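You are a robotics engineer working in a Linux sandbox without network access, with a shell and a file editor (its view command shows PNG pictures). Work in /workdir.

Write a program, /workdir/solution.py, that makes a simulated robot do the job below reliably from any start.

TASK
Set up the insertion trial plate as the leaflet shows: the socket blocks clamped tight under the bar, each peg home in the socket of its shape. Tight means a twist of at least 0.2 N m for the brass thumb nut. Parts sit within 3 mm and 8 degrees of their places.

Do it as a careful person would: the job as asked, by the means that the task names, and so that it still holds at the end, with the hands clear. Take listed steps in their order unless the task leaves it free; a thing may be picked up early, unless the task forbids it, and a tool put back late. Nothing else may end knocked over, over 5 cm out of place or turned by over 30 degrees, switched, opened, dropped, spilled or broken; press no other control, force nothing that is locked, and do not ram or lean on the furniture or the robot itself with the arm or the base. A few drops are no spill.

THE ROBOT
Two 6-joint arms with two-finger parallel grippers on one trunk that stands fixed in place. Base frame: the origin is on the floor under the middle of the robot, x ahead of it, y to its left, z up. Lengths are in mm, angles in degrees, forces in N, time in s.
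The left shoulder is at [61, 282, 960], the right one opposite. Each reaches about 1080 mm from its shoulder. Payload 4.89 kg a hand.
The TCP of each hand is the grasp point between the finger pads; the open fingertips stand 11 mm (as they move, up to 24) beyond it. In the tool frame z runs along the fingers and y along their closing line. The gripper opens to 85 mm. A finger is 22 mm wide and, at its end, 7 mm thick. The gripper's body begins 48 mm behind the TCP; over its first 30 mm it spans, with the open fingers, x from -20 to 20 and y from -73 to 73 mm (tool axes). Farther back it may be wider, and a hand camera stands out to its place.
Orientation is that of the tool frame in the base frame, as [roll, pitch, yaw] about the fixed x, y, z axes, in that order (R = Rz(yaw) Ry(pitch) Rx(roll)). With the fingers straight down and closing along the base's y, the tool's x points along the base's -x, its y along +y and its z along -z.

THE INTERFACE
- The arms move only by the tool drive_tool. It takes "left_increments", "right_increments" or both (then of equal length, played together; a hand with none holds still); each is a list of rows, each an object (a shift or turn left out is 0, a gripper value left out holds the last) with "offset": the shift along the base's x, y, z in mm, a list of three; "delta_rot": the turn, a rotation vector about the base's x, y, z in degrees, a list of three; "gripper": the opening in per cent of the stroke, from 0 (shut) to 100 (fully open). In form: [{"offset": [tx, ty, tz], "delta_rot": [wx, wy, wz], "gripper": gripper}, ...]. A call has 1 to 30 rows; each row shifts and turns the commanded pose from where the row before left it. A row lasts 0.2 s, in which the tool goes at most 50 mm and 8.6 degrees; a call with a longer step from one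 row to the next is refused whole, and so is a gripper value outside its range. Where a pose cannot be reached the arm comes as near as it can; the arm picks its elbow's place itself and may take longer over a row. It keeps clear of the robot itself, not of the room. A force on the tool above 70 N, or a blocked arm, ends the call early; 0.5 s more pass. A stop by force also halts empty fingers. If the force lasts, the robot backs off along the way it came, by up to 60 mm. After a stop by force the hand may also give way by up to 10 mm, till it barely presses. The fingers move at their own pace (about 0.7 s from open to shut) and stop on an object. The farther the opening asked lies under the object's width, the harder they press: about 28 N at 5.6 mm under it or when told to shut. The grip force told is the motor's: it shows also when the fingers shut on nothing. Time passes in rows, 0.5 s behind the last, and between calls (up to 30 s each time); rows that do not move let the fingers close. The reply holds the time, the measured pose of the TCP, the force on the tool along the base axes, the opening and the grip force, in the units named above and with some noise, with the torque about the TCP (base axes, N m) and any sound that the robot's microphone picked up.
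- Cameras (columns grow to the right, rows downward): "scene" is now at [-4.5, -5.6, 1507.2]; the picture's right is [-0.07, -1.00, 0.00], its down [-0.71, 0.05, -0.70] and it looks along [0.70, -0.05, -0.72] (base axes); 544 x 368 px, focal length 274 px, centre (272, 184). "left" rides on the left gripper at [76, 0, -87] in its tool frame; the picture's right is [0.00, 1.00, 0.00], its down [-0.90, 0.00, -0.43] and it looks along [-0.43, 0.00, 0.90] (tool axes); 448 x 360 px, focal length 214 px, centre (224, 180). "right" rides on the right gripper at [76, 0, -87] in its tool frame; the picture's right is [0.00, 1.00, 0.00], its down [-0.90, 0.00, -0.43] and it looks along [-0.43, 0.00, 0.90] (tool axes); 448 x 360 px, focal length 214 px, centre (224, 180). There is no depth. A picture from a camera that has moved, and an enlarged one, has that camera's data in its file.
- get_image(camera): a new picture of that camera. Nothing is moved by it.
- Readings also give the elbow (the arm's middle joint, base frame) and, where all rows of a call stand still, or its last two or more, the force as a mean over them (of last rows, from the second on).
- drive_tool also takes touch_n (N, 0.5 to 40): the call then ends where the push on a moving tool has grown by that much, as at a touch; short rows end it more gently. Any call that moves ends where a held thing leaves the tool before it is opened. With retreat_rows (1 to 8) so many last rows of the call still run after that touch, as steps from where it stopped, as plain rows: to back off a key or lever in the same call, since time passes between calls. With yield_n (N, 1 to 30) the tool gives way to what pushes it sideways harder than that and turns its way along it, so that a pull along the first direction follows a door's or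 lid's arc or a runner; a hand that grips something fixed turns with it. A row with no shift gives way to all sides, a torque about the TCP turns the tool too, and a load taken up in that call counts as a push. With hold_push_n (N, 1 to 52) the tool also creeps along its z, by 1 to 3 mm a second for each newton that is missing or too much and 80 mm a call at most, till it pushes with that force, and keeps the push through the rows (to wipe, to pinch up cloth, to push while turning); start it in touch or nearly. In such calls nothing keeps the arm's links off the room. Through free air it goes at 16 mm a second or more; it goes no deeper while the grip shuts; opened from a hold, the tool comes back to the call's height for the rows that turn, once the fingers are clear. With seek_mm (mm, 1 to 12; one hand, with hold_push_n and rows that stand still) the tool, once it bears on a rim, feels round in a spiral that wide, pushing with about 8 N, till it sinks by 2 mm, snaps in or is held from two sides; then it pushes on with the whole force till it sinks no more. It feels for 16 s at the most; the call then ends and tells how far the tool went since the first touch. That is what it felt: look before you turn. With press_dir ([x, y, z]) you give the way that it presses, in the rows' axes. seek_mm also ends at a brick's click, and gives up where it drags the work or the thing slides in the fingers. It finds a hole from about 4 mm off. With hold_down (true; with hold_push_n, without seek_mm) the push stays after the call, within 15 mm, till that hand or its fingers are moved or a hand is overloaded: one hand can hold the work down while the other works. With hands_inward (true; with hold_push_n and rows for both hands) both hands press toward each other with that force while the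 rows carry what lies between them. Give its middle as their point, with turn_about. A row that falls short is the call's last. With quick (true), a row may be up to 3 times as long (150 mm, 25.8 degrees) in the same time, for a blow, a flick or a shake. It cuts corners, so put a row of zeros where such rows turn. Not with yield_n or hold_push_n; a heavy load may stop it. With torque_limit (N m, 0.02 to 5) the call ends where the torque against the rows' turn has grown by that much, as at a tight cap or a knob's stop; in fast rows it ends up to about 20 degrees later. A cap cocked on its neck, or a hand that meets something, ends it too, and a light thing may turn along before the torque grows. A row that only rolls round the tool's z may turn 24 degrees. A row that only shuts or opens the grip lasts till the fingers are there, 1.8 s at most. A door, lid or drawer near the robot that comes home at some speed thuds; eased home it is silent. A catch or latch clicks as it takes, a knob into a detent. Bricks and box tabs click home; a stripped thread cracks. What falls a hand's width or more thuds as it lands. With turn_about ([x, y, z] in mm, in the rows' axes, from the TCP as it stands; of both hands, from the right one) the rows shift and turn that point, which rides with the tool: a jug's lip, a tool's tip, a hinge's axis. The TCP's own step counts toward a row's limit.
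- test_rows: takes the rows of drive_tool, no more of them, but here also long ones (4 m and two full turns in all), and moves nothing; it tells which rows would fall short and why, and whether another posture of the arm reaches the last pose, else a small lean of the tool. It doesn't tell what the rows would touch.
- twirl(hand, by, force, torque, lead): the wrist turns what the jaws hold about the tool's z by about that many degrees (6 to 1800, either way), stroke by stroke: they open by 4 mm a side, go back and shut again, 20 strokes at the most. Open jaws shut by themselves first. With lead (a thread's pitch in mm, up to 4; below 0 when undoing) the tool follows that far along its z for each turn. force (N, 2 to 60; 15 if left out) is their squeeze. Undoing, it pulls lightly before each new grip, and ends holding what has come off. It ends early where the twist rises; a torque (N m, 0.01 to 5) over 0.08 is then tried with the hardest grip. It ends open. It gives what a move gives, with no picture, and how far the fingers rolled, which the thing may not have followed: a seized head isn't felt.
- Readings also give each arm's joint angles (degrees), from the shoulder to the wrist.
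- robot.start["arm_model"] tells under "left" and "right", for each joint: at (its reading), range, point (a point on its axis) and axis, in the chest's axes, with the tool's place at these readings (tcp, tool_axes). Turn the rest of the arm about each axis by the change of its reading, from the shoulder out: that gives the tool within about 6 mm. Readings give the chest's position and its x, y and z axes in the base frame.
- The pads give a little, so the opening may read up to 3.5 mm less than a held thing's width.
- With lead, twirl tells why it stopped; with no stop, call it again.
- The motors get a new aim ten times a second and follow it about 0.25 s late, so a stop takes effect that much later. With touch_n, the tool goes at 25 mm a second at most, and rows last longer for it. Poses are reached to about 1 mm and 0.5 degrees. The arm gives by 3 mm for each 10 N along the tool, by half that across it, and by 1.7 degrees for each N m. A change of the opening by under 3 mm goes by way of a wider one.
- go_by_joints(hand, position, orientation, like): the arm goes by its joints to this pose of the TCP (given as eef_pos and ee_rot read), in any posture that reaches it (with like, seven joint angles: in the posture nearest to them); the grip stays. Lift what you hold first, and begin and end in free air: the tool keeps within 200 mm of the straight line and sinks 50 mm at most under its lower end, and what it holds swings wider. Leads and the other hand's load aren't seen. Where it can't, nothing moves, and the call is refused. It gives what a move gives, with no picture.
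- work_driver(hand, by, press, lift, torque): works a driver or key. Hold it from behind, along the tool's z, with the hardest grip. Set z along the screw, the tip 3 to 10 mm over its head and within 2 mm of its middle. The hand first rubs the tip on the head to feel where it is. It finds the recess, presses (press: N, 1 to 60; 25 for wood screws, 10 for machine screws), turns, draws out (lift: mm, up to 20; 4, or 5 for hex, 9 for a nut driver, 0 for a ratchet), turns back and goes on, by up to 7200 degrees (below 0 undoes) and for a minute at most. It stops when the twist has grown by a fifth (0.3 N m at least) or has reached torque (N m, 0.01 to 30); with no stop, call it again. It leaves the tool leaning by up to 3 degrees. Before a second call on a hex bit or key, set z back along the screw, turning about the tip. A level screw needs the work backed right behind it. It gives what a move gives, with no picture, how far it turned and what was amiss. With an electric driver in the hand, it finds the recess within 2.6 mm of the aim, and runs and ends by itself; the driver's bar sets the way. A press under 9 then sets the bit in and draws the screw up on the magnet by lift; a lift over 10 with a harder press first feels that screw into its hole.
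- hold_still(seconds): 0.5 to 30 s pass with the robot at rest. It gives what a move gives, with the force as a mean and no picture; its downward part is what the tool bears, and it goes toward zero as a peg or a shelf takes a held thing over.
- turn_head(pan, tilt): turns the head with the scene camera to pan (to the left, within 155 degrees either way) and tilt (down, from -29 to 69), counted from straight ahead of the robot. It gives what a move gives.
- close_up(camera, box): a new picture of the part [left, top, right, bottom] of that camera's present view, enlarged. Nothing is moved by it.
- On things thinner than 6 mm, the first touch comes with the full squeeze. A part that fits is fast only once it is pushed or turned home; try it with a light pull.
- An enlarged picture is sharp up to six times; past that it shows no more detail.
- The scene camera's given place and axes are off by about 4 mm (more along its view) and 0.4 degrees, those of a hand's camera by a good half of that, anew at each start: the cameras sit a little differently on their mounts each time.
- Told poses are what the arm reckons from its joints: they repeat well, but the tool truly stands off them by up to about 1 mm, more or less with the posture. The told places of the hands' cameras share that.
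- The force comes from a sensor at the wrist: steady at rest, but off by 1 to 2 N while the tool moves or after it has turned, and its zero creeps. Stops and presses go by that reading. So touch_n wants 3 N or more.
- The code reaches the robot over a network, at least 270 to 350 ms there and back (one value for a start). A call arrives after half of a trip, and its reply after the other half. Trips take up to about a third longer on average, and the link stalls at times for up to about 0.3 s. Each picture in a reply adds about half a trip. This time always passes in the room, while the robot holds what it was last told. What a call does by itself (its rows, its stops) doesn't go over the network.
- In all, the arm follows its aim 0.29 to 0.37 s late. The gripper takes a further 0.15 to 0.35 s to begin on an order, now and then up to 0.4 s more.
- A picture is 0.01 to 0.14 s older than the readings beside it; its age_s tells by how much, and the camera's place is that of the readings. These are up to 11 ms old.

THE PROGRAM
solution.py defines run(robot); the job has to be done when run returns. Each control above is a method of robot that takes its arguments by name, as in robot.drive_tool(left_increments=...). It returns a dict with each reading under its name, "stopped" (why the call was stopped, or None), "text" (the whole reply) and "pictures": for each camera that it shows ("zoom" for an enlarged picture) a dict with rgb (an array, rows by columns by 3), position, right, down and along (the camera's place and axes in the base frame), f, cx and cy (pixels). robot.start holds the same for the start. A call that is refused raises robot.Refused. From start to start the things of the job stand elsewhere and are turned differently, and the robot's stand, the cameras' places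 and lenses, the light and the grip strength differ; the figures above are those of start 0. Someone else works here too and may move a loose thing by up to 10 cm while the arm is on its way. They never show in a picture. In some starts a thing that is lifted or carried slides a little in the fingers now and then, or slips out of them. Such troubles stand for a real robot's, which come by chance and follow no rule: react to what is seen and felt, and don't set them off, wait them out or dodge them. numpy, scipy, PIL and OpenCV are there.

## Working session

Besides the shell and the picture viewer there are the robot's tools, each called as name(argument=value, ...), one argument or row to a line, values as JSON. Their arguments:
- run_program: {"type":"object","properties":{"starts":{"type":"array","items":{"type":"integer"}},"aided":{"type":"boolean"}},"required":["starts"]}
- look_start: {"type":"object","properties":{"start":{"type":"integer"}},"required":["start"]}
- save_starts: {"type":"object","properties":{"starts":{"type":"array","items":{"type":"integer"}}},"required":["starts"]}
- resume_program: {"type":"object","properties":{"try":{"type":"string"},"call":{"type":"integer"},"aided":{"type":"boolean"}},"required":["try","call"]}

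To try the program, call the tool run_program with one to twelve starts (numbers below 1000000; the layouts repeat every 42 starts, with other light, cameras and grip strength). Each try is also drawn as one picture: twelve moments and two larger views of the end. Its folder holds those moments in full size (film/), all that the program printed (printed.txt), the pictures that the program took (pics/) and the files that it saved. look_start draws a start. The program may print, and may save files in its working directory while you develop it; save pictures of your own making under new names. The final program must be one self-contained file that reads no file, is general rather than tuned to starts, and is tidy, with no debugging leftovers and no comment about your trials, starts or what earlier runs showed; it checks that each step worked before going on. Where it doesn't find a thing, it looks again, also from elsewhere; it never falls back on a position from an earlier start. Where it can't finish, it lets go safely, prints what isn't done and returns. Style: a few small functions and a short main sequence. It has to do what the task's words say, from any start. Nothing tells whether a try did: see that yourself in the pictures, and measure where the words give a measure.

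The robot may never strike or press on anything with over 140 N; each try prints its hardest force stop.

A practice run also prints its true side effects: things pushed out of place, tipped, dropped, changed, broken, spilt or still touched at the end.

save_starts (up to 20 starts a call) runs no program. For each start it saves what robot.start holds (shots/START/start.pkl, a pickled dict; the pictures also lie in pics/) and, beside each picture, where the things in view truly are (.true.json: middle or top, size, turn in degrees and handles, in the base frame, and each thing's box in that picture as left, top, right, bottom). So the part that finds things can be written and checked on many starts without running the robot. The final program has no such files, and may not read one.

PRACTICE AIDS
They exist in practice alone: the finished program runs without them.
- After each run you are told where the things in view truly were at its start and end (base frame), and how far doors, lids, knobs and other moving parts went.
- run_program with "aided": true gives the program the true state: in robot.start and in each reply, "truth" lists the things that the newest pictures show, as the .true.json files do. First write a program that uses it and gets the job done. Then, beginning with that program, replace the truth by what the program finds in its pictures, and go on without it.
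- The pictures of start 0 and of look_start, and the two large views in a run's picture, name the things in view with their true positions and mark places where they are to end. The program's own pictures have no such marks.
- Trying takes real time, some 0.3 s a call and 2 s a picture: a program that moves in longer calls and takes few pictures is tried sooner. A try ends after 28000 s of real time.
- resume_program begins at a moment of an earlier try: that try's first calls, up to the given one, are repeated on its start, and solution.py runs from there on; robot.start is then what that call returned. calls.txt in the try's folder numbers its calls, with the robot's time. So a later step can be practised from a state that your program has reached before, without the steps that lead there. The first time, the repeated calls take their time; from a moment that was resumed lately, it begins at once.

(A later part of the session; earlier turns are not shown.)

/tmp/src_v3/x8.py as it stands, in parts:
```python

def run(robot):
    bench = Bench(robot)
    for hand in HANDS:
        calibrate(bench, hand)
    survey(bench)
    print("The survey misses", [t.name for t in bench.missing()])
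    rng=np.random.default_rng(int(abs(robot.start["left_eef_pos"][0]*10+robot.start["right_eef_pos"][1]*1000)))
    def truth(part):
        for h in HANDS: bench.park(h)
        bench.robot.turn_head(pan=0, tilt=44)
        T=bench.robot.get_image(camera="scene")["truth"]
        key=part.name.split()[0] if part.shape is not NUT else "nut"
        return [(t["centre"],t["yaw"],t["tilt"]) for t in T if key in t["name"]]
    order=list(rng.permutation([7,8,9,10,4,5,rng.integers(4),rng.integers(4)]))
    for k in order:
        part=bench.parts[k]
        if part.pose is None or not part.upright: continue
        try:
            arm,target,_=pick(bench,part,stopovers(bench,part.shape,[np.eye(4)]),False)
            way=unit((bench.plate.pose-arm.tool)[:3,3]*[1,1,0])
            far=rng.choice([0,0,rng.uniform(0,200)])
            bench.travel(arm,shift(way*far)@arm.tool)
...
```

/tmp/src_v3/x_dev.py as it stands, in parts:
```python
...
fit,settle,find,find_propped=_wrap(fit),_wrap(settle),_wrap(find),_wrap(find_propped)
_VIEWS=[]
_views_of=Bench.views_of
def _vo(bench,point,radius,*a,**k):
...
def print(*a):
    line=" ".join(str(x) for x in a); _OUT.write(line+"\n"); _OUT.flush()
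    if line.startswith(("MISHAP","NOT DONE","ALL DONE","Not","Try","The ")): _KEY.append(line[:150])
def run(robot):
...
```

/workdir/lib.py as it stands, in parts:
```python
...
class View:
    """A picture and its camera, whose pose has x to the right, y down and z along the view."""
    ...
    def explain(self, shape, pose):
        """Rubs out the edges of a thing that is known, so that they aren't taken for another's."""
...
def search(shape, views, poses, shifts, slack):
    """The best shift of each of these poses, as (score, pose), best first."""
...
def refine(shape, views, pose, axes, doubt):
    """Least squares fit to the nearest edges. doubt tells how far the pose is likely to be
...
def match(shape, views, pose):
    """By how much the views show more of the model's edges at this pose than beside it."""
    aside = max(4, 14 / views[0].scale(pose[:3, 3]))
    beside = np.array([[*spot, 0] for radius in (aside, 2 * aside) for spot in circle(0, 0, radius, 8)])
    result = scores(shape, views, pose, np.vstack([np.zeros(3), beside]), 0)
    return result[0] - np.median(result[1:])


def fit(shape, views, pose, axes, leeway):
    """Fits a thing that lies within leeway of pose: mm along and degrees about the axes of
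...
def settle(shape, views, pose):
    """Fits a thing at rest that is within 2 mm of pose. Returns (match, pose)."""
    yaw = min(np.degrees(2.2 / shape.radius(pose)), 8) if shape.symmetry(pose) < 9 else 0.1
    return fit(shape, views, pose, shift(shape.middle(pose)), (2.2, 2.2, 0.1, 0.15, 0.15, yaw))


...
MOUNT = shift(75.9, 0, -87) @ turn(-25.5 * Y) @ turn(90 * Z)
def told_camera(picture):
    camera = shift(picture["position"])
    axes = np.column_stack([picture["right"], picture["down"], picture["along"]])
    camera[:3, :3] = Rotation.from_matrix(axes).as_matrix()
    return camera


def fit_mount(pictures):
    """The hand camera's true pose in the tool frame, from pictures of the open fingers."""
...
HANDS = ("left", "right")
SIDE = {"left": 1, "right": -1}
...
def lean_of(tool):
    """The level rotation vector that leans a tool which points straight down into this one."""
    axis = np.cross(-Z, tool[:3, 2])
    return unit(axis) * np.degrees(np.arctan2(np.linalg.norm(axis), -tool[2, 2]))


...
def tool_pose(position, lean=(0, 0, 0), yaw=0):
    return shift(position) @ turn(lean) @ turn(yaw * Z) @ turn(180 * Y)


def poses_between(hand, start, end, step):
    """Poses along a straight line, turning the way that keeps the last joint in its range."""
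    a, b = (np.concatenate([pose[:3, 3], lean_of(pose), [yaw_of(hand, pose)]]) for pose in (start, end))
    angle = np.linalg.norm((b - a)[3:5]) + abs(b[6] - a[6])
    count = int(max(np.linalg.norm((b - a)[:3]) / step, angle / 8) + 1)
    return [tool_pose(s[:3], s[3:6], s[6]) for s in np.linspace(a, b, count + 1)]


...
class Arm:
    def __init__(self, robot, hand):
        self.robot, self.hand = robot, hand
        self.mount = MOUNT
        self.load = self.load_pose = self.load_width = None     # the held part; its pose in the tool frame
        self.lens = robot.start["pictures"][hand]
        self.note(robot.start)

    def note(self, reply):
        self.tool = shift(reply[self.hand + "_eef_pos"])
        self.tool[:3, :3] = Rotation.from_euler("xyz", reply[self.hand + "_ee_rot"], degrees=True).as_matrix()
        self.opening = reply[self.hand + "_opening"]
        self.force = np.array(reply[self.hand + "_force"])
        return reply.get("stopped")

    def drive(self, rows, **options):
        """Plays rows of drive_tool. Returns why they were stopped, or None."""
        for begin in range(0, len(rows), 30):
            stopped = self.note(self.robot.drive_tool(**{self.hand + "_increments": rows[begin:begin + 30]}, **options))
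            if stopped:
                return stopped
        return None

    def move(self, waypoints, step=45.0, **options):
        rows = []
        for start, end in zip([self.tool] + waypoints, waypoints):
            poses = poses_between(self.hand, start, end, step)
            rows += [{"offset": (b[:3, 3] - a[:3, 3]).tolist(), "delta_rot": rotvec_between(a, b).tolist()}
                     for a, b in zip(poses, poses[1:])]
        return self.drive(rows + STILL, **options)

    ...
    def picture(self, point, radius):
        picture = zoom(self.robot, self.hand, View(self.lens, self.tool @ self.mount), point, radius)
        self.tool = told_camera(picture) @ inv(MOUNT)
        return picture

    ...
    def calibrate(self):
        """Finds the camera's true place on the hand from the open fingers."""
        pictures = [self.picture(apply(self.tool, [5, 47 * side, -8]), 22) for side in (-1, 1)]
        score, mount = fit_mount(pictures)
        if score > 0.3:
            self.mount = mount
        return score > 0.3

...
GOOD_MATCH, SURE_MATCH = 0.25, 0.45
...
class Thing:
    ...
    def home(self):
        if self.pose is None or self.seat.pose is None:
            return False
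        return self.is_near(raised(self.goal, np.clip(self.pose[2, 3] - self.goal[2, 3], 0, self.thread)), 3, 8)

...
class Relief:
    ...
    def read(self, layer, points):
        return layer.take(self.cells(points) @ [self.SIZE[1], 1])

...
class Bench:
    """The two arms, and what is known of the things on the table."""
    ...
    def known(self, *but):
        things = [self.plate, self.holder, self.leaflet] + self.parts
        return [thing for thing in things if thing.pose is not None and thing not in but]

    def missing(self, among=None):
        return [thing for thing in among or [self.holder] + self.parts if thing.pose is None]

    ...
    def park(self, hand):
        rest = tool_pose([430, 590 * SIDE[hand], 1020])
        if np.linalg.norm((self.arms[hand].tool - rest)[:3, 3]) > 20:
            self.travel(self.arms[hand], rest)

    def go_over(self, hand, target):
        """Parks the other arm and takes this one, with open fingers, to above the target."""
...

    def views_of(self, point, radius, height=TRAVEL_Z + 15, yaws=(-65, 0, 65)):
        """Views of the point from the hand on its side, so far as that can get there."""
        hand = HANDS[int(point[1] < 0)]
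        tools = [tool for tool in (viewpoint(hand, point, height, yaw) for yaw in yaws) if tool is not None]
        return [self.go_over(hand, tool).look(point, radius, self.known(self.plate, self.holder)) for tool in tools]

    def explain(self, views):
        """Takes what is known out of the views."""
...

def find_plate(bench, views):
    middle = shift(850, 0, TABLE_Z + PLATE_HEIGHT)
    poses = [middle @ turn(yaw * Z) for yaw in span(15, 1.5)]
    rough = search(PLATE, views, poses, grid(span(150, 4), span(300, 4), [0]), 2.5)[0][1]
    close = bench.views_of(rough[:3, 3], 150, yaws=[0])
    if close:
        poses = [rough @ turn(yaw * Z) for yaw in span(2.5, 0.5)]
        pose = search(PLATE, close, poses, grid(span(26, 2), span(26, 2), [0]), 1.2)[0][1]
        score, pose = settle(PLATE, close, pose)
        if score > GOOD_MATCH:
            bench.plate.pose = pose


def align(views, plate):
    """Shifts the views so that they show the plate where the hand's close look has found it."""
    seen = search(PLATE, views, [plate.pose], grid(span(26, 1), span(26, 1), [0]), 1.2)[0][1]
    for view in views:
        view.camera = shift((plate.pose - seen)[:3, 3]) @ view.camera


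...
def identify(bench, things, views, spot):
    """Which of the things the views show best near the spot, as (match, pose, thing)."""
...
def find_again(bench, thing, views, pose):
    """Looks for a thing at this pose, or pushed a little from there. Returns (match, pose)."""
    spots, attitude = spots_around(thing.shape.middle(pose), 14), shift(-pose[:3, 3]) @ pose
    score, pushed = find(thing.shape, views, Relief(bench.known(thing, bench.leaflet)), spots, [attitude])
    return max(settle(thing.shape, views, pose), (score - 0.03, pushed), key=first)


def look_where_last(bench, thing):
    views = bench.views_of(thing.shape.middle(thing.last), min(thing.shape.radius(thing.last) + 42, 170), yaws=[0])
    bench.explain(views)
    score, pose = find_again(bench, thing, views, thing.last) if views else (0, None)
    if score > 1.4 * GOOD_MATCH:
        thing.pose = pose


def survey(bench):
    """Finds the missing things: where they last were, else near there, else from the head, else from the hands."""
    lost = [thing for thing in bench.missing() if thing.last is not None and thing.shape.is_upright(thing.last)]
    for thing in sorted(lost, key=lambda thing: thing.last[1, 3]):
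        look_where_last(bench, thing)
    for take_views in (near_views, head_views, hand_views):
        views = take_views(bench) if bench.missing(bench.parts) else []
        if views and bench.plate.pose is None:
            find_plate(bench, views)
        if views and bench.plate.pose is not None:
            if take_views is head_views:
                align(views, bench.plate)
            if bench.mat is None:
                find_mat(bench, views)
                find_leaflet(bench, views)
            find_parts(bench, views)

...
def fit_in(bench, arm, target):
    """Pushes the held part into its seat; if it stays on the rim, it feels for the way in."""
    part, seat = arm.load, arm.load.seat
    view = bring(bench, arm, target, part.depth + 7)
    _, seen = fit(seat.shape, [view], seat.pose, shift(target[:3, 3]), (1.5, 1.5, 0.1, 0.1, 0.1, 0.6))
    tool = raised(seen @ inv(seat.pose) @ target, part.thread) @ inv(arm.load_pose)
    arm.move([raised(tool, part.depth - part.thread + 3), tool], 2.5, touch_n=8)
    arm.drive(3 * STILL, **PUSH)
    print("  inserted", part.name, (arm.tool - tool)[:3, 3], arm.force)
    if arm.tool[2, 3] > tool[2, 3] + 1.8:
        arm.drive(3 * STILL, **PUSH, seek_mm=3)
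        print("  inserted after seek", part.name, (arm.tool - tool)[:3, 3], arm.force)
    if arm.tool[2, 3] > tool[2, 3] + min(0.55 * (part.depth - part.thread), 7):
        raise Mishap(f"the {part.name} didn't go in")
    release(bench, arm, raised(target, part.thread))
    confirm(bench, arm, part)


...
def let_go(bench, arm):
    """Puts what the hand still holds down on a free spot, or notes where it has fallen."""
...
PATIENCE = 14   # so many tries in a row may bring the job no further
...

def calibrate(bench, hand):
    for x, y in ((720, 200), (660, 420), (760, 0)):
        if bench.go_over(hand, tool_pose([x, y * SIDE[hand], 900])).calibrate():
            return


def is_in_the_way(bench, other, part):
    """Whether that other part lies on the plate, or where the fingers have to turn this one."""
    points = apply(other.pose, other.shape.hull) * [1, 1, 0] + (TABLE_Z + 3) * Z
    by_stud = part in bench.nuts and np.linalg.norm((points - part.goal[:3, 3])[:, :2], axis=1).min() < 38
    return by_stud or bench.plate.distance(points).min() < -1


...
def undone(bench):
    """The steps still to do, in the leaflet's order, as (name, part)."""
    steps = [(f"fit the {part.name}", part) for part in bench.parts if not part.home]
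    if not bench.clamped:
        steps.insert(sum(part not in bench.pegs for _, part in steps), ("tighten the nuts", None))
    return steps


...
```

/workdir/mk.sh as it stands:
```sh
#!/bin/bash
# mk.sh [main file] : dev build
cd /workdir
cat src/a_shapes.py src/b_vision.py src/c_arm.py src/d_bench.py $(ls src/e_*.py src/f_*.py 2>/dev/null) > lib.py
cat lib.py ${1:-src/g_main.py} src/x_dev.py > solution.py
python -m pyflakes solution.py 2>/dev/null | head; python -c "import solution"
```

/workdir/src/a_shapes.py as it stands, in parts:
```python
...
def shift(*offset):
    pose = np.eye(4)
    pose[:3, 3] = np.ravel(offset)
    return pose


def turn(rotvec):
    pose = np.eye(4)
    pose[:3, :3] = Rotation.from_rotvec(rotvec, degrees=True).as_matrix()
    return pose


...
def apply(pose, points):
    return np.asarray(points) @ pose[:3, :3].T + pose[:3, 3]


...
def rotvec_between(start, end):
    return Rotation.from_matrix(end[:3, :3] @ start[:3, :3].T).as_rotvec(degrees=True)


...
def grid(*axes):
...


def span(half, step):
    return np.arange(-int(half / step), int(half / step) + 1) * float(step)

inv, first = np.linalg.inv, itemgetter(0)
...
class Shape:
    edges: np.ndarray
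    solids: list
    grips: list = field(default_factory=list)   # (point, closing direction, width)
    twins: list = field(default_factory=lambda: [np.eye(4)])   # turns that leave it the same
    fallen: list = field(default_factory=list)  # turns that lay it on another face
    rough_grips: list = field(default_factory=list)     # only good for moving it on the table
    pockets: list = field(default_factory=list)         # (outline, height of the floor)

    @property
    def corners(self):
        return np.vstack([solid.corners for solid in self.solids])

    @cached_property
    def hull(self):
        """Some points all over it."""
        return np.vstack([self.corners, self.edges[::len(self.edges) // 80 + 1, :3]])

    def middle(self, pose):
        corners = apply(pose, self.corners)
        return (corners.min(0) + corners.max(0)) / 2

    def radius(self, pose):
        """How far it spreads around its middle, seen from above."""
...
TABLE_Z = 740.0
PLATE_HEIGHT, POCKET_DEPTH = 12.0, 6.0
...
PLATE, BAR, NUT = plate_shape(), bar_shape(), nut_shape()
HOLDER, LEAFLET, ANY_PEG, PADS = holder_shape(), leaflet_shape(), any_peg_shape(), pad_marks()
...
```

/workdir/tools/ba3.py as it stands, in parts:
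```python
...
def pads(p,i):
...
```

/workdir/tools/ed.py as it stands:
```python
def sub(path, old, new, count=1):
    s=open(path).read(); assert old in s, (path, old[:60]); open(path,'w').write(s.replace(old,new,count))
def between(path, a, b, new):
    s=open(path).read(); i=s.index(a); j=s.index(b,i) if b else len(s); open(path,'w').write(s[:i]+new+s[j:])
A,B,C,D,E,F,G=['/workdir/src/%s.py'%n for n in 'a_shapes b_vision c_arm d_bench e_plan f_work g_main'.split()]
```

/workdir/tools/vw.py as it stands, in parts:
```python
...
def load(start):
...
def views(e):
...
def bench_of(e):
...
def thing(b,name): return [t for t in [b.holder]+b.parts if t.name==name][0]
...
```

View /workdir/pics/a.png

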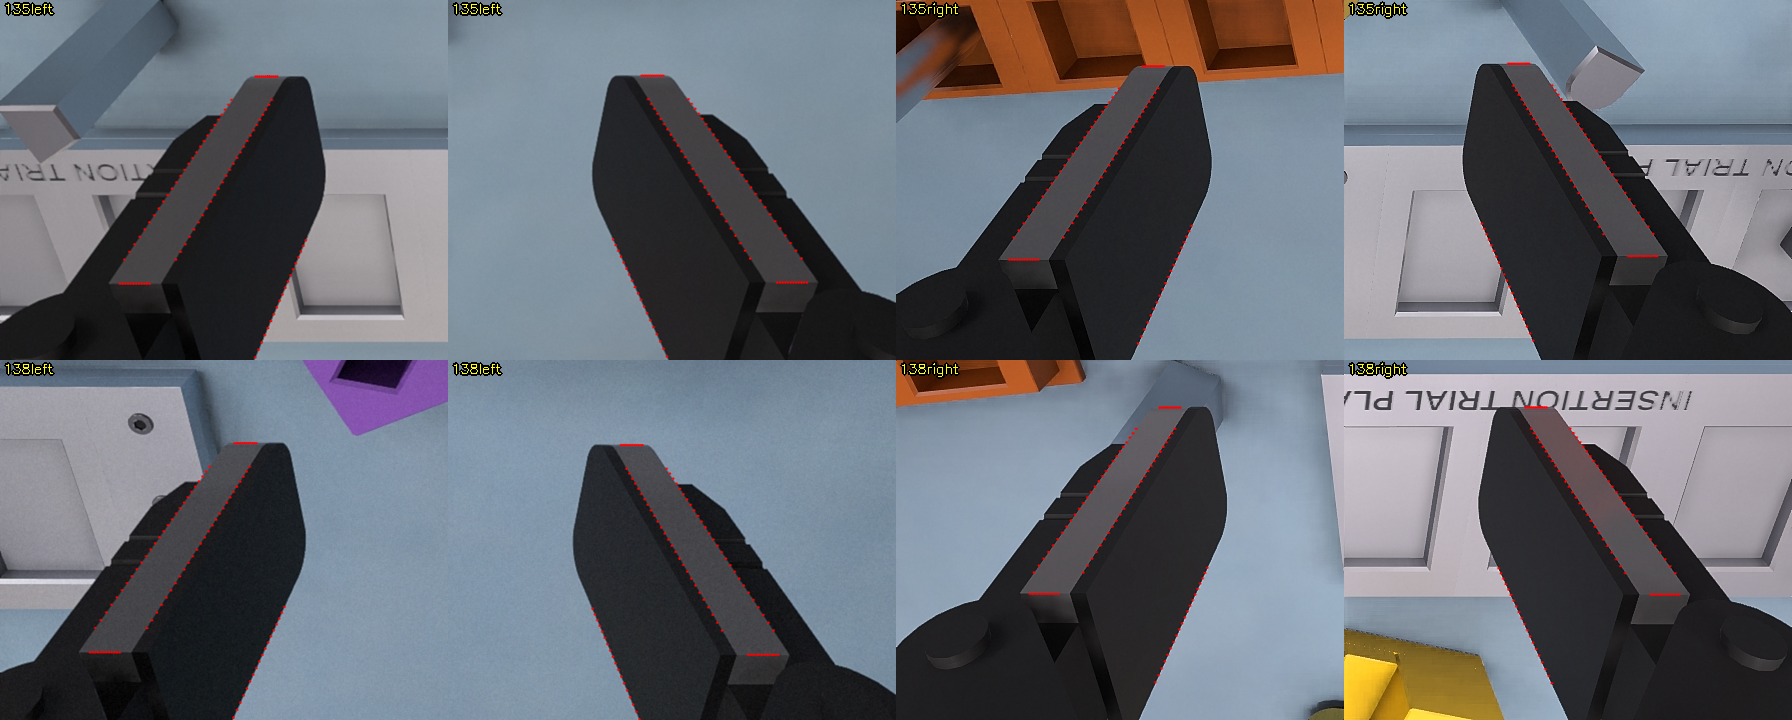

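```bash
cd /workdir; cat > /tmp/a.py <<'E'
import sys; sys.path.insert(0,'/workdir/tools')
from vw import *
PP=pickle.load(open('/tmp/pads.pkl','rb'))
Zs={'131':(-1.5,-.2),'135':(-1,0),'136':(-1.2,-.2),'137':(-.7,-.2),'138':(-2,-4),'139':(-1.6,-.45),'140':(-1.8,0),'141':(-1.2,-.2)}
for (s,h,i),P in PP.items():
    if s not in Zs: continue
    sc,m=fit_mount(P); V=[View(p,MOUNT) for p in P]; pose=MOUNT@inv(m)
    for _ in range(3): pose=refine(PADS,V,pose,np.eye(4),(3,3,3,3,3,3))
    m2=inv(pose)@MOUNT
    print(s,h[0],'z %.1f'%Zs[s][h=='right'],rotvec_between(MOUNT,m),'free',rotvec_between(MOUNT,m2),(m2-MOUNT)[:3,3],'%.2f %.2f'%(sc,match(PADS,V,pose)),'f',round(P[0]['f']*(1),1))
E
OMP_NUM_THREADS=1 timeout 560 python /tmp/a.py
```

```text
131 l z -1.5 [-0.02  0.03  0.01] free [-0.03  0.04  0.01] [-3.06  2.48  2.81] 0.80 0.80 f 830.3
131 r z -0.2 [ 0.07 -0.09  0.11] free [ 0.1  -0.1   0.13] [ 3.65 -3.1   1.07] 0.77 0.77 f 830.3
135 l z -1.0 [-0.05 -0.18  0.05] free [-0.05 -0.21  0.05] [-0.48 -1.31  4.11] 0.80 0.80 f 830.3
135 r z 0.0 [-0.18  0.15  0.12] free [-0.19  0.17  0.11] [-0.54  1.13  0.24] 0.80 0.80 f 830.3
136 l z -1.2 [-0.15  0.02  0.14] free [-0.16  0.02  0.14] [-1.68  0.02 -0.65] 0.75 0.75 f 830.3
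136 r z -0.2 [-0.07 -0.07  0.17] free [-0.05 -0.08  0.18] [-1.92 -1.5   0.12] 0.79 0.79 f 830.3
137 l z -0.7 [-0.04  0.01 -0.17] free [-0.07  0.   -0.19] [-0.54 -1.66  2.91] 0.78 0.79 f 830.3
137 r z -0.2 [-0.07  0.1   0.16] free [-0.06  0.12  0.18] [-3.99  1.59  2.44] 0.76 0.77 f 830.3
138 l z -2.0 [ 0.05 -0.06 -0.16] free [ 0.04 -0.07 -0.17] [0.21 1.36 4.45] 0.76 0.76 f 830.3
138 r z -4.0 [0.24 0.17 0.18] free [0.3  0.21 0.24] [-2.85 -0.08 -0.68] 0.75 0.75 f 830.3
139 l z -1.6 [ 0.04 -0.06  0.12] free [ 0.06 -0.07  0.14] [ 1.3  -2.76  1.92] 0.77 0.77 f 830.3
139 r z -0.5 [ 0.16 -0.16  0.04] free [ 0.2  -0.23  0.07] [ 1.35  2.63 -0.95] 0.77 0.77 f 830.3
140 l z -1.8 [-0.01  0.22 -0.14] free [-0.02  0.24 -0.15] [-0.42  0.48  0.31] 0.72 0.72 f 830.3
140 r z 0.0 [0.08 0.03 0.07] free [0.1  0.05 0.09] [-2.66  1.09  0.91] 0.77 0.77 f 830.3
141 l z -1.2 [-0.07 -0.1  -0.35] free [-0.14 -0.13 -0.42] [ 1.99 -2.22  1.54] 0.74 0.74 f 830.3
141 r z -0.2 [-0.03  0.08 -0.13] free [-0.05  0.1  -0.15] [-0.53 -2.1   1.36] 0.78 0.78 f 830.3
```

```bash
cd /workdir; cat > /tmp/a.py <<'E'
import sys; sys.path.insert(0,'/workdir/tools')
from vw import *
for s in (138,135):
    L=load(s)
    for k,e in enumerate(L[:8]):
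        b0,b1=bench_of(e),bench_of(L[k+1])
        for t0,t in zip([b0.holder]+b0.parts,[b1.holder]+b1.parts):
            if t0.pose is None and t.pose is not None and np.linalg.norm((t.middle-e['point'])[:2])<40 and t.shape is not NUT:
                V=views(e); b0.explain(V); print(s,t.name[:6],'y%d'%t.middle[1],end=' ')
                for v in V:
                    sc,p=fit(t.shape,[v],t.pose,shift(t.middle),(3,3,7,.1,.1,.7))
                    for _ in range(2): p=refine(t.shape,[v],p,shift(t.middle),(3,3,3,.1,.1,1))
                    print((p-t.pose)[:3,3].round(1),'%.2f'%match(t.shape,[v],p),end=' ')
                print()
E
OMP_NUM_THREADS=1 timeout 560 python /tmp/a.py; python - <<'E'
import pickle
for s in (138,135):
    L=pickle.load(open('/workdir/runs/021_start%d/log.pkl'%s,'rb'))
    print(s,[(e[2]['camera'][0],round(e[3]['zoom']['f']*(e[2]['box'][2]-e[2]['box'][0])/e[3]['zoom']['rgb'].shape[1],1),e[3]['zoom'].get('age_s')) for e in L[:14] if 'box' in e[2]])
E
```

```text
138 peg ho y-454 [ 0.7  1.9 -2.7] 0.63 [-0.9  0.8 -2.1] 0.54 [-0.1 -0.8 -1.2] 0.63 
138 red bl y-69 [0.  2.4 0.6] 0.63 [-1.1  0.6  0.3] 0.64 [-0.  -1.2  0.4] 0.73 
138 green  y187 [ 0.3  0.8 -0.9] 0.42 [ 0.2  0.2 -1.2] 0.59 [ 0.4 -0.1 -0.9] 0.61 
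138 yellow y-113 [0.4 1.8 0.4] 0.68 [-0.6  0.1  0. ] 0.67 [ 0.5 -1.7  0.4] 0.67 
138 purple y130 [ 0.2  0.5 -1.6] 0.61 [ 0.1  0.5 -1.4] 0.58 [ 0.5 -0.1 -1.4] 0.58 
138 bar y-118 [ 1.3  2.1 -1.3] 0.59 [ 0.1  1.1 -0.8] 0.49 [ 1.  -0.  -0.9] 0.60 
135 peg ho y-309 [ 0.1  0.4 -0.4] 0.63 [ 0.4 -0.1 -1.1] 0.56 [ 0.1 -0.1 -0.4] 0.62 
135 red bl y199 [0.2 0.7 0.1] 0.65 [-0.2  0.1 -0. ] 0.64 [ 0.  -0.5  0.1] 0.66 
135 green  y417 [ 0.6  0.1 -1.2] 0.71 [-0.2  0.1 -0.7] 0.64 [ 0.3 -0.4 -0.5] 0.63 
135 yellow y375 [-0.1  0.4  0.2] 0.59 [ 0.3 -0.1 -0.8] 0.55 [-0.  -0.5  0.8] 0.62 
135 purple y211 [ 0.2 -0.  -1.6] 0.62 [ 0.1 -0.  -0.6] 0.63 [ 0.1 -0.  -0.3] 0.63 
135 bar y-1 [ 0.4 -0.4 -1.4] 0.62 [ 0.6 -0.2 -1.8] 0.52 [ 0.4  0.4 -1.3] 0.63 
138 [('l', 213.1, 0.041), ('l', 213.1, 0.026), ('r', 213.1, 0.033), ('r', 213.1, 0.028), ('s', 238.0, 0.052), ('s', 237.9, 0.027), ('s', 238.0, 0.025), ('r', 214.5, 0.051), ('r', 214.5, 0.055), ('r', 214.5, 0.055), ('r', 214.4, 0.042), ('r', 214.5, 0.027), ('r', 213.5, 0.03)]
135 [('l', 213.1, 0.037), ('l', 213.1, 0.038), ('r', 213.1, 0.043), ('r', 213.1, 0.034), ('s', 264.0, 0.039), ('s', 262.2, 0.026), ('s', 262.2, 0.024), ('l', 214.5, 0.042), ('r', 214.5, 0.04), ('r', 214.5, 0.031), ('r', 214.3, 0.039), ('l', 214.5, 0.019), ('l', 214.5, 0.027)]
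```

```bash
cd /workdir; cat > /tmp/e.py <<'E'
import sys; sys.path.insert(0,'/workdir/tools')
from ed import *
sub(C,'''        self.mount = MOUNT
        self.load =''','''        self.mount, self.offset = MOUNT, np.eye(4)  # the camera on the hand; the hand from its told pose
        self.load =''')
sub(C,'''        self.tool = shift(reply[self.hand + "_eef_pos"])
        self.tool[:3, :3] = Rotation.from_euler("xyz", reply[self.hand + "_ee_rot"], degrees=True).as_matrix()
''','''        self.told = shift(reply[self.hand + "_eef_pos"])
        self.told[:3, :3] = Rotation.from_euler("xyz", reply[self.hand + "_ee_rot"], degrees=True).as_matrix()
''')
sub(C,'''    def drive(self''','''    @property
    def tool(self):
        return self.told @ self.offset

    def drive(self''')
sub(C,'''            poses = poses_between(self.hand, start, end, step)
''','''            poses = poses_between(self.hand, start, end, step) @ inv(self.offset)
''')
sub(C,'''        self.tool = told_camera(picture) @ inv(MOUNT)
''','''        self.told = told_camera(picture) @ inv(MOUNT)
''')
sub(D,'''yaws=(-65, 0, 65)):
        """Views of the point from the hand on its side, so far as that can get there."""
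        hand = HANDS[int(point[1] < 0)]
''','''yaws=(-65, 0, 65), hand=None):
        """Views of the point, by default from the hand on its side, so far as that can get there."""
        hand = hand or HANDS[int(point[1] < 0)]
''')
between(D,'def find_plate','def align','''def sight_plate(bench, arm, rough):
    """The plate's pose as this hand sees it, or None. As the hand turns, the plate seems
    to move by as much as the hand stands off its told pose; that is corrected too."""
    poses, shifts = [rough @ turn(yaw * Z) for yaw in span(2.5, 0.5)], grid(span(26, 2), span(26, 2), [0])
    seen, terms = [], [0.2 * np.eye(4)[2:]]
    for view in bench.views_of(apply(rough, 60 * SIDE[arm.hand] * Y), 150, yaws=(-90, 0, 90), hand=arm.hand):
        score, pose = settle(PLATE, [view], search(PLATE, [view], poses, shifts, 1.2)[0][1])
        if score > GOOD_MATCH:
            seen.append(pose)
            terms.append(np.hstack([np.eye(2), -(view.camera @ inv(arm.mount))[:2, :2]]))
    if not seen:
        return None
    x, y, *offset = np.linalg.lstsq(np.vstack(terms), np.ravel([(0, 0)] + [pose[:2, 3] for pose in seen]), None)[0]
    arm.offset = arm.offset @ shift(*offset, 0)
    print("  offset", arm.hand, np.array([x, y]), np.array(offset))
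    return np.array([x, y, np.mean([np.degrees(pose[1, 0]) for pose in seen])])


def find_plate(bench, views):
    level = TABLE_Z + PLATE_HEIGHT
    poses = [shift(850, 0, level) @ turn(yaw * Z) for yaw in span(15, 1.5)]
    rough = search(PLATE, views, poses, grid(span(150, 4), span(300, 4), [0]), 2.5)[0][1]
    sights = [sight for arm in bench.arms.values() if (sight := sight_plate(bench, arm, rough)) is not None]
    if sights:
        x, y, yaw = np.mean(sights, 0)
        bench.plate.pose = shift(x, y, level) @ turn(yaw * Z)


''')
sub(D,'''    """The plate's pose as this hand sees it, or None.''','''    """The plate's x, y and turn as this hand sees it, or None.''')
sub(D,'self.thread)), 3, 8)','self.thread)), 4, 6)')
sub(F,'(1.5, 1.5, 0.1, 0.1, 0.1, 0.6)','(2.2, 2.2, 0.1, 0.1, 0.1, 0.6)')
between(D,'def look_where_last','def survey','''def look_where_last(bench, thing):
    """The thing gets its pose if it is still there, and no other missing peg fits better."""
    views = bench.views_of(thing.shape.middle(thing.last), min(thing.shape.radius(thing.last) + 42, 170), yaws=[0])
    if views:
        bench.explain(views)
        score, pose = find_again(bench, thing, views, thing.last)
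        rivals = [peg for peg in bench.missing(bench.pegs) if thing in bench.pegs and peg is not thing]
        if score > max([1.4 * GOOD_MATCH] + [find_again(bench, peg, views, pose)[0] for peg in rivals]):
            thing.pose = pose


''')
E
python /tmp/e.py; grep -n "\.tool =" src/*.py | grep -v "^src/x"; ./mk.sh
```

```text
(no output)
```

```bash
cd /workdir; cat > /tmp/e.py <<'E'
import sys,re; sys.path.insert(0,'/workdir/tools')
from ed import *
for p in (D,F):
    s=open(p).read(); s=re.sub(r'(?m)^ +(for t in bench.known\(\): )?print\(.*\n','',s); open(p,'w').write(s)
between(F,'def calibrate(bench, hand)','def is_in_the_way','''def calibrate(bench):
    for hand in HANDS:
        for x, y in ((720, 200), (660, 420), (760, 0)):
            if bench.go_over(hand, tool_pose([x, y * SIDE[hand], 900])).calibrate():
                break


''')
open(F,'a').write('''

def withdraw(bench):
    for hand, arm in bench.arms.items():
        let_go(bench, arm)
        bench.park(hand)


def attempt(step, bench):
    """Tells whether the step went through."""
    try:
        step(bench)
    except (Mishap, bench.robot.Refused) as mishap:
        print("Setback:", mishap)
        return False
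    return True
''')
open(G,'w').write('''

def run(robot):
    bench = Bench(robot)
    worked, fewest, patience = attempt(calibrate, bench), np.inf, PATIENCE
    while undone(bench) and patience:
        worked = attempt(next_step if worked else recover, bench)
        patience = PATIENCE if len(undone(bench)) < fewest else patience - 1
        fewest = min(fewest, len(undone(bench)))
    if not attempt(withdraw, bench):
        attempt(withdraw, bench)
    left = [name for name, _ in undone(bench)]
    print("Not done: " + ", ".join(left) if left else "The plate is set up.")
''')
X='/workdir/src/x_dev.py'
sub(X,'_VIEWS=[]\n','''_plan,_survey,_sight,_fit_in=plan_move,survey,sight_plate,fit_in
def plan_move(bench,part,goals,rough):
    m=_plan(bench,part,goals,rough)
    print(" PLAN",part.name,*((m[0],"lean",lean_of(part.pose@m[1].tool),"w%.0f c%.1f"%(m[1].width,m[1].cost),"to",m[2][:3,3],m[3]) if m else ["NONE"]))
    return m
def survey(bench):
    _survey(bench)
    print("SURVEY missing",[t.name for t in bench.missing()])
    for t in bench.known(): print("   =",t.name,t.middle)
def sight_plate(bench,arm,rough):
    r=_sight(bench,arm,rough); print("OFFSET",arm.hand,r,arm.offset[:3,3]); return r
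def fit_in(bench,arm,target):
    part=arm.load; print("FIT_IN",part.name); _fit_in(bench,arm,target)
    print("FITTED",part.name,(part.shape.middle(part.pose)-part.shape.middle(part.goal)))
_VIEWS=[]
''')
sub(X,'("MISHAP",','("Setback",')
sub('/workdir/src/x8.py','''    for hand in HANDS:
        calibrate(bench, hand)
''','''    calibrate(bench)
''')
E
python /tmp/e.py; ./mk.sh; grep -n "print" src/[a-g]_*.py
```

```text
src/f_work.py:291:        print("Setback:", mishap)
src/g_main.py:13:    print("Not done: " + ", ".join(left) if left else "The plate is set up.")
```

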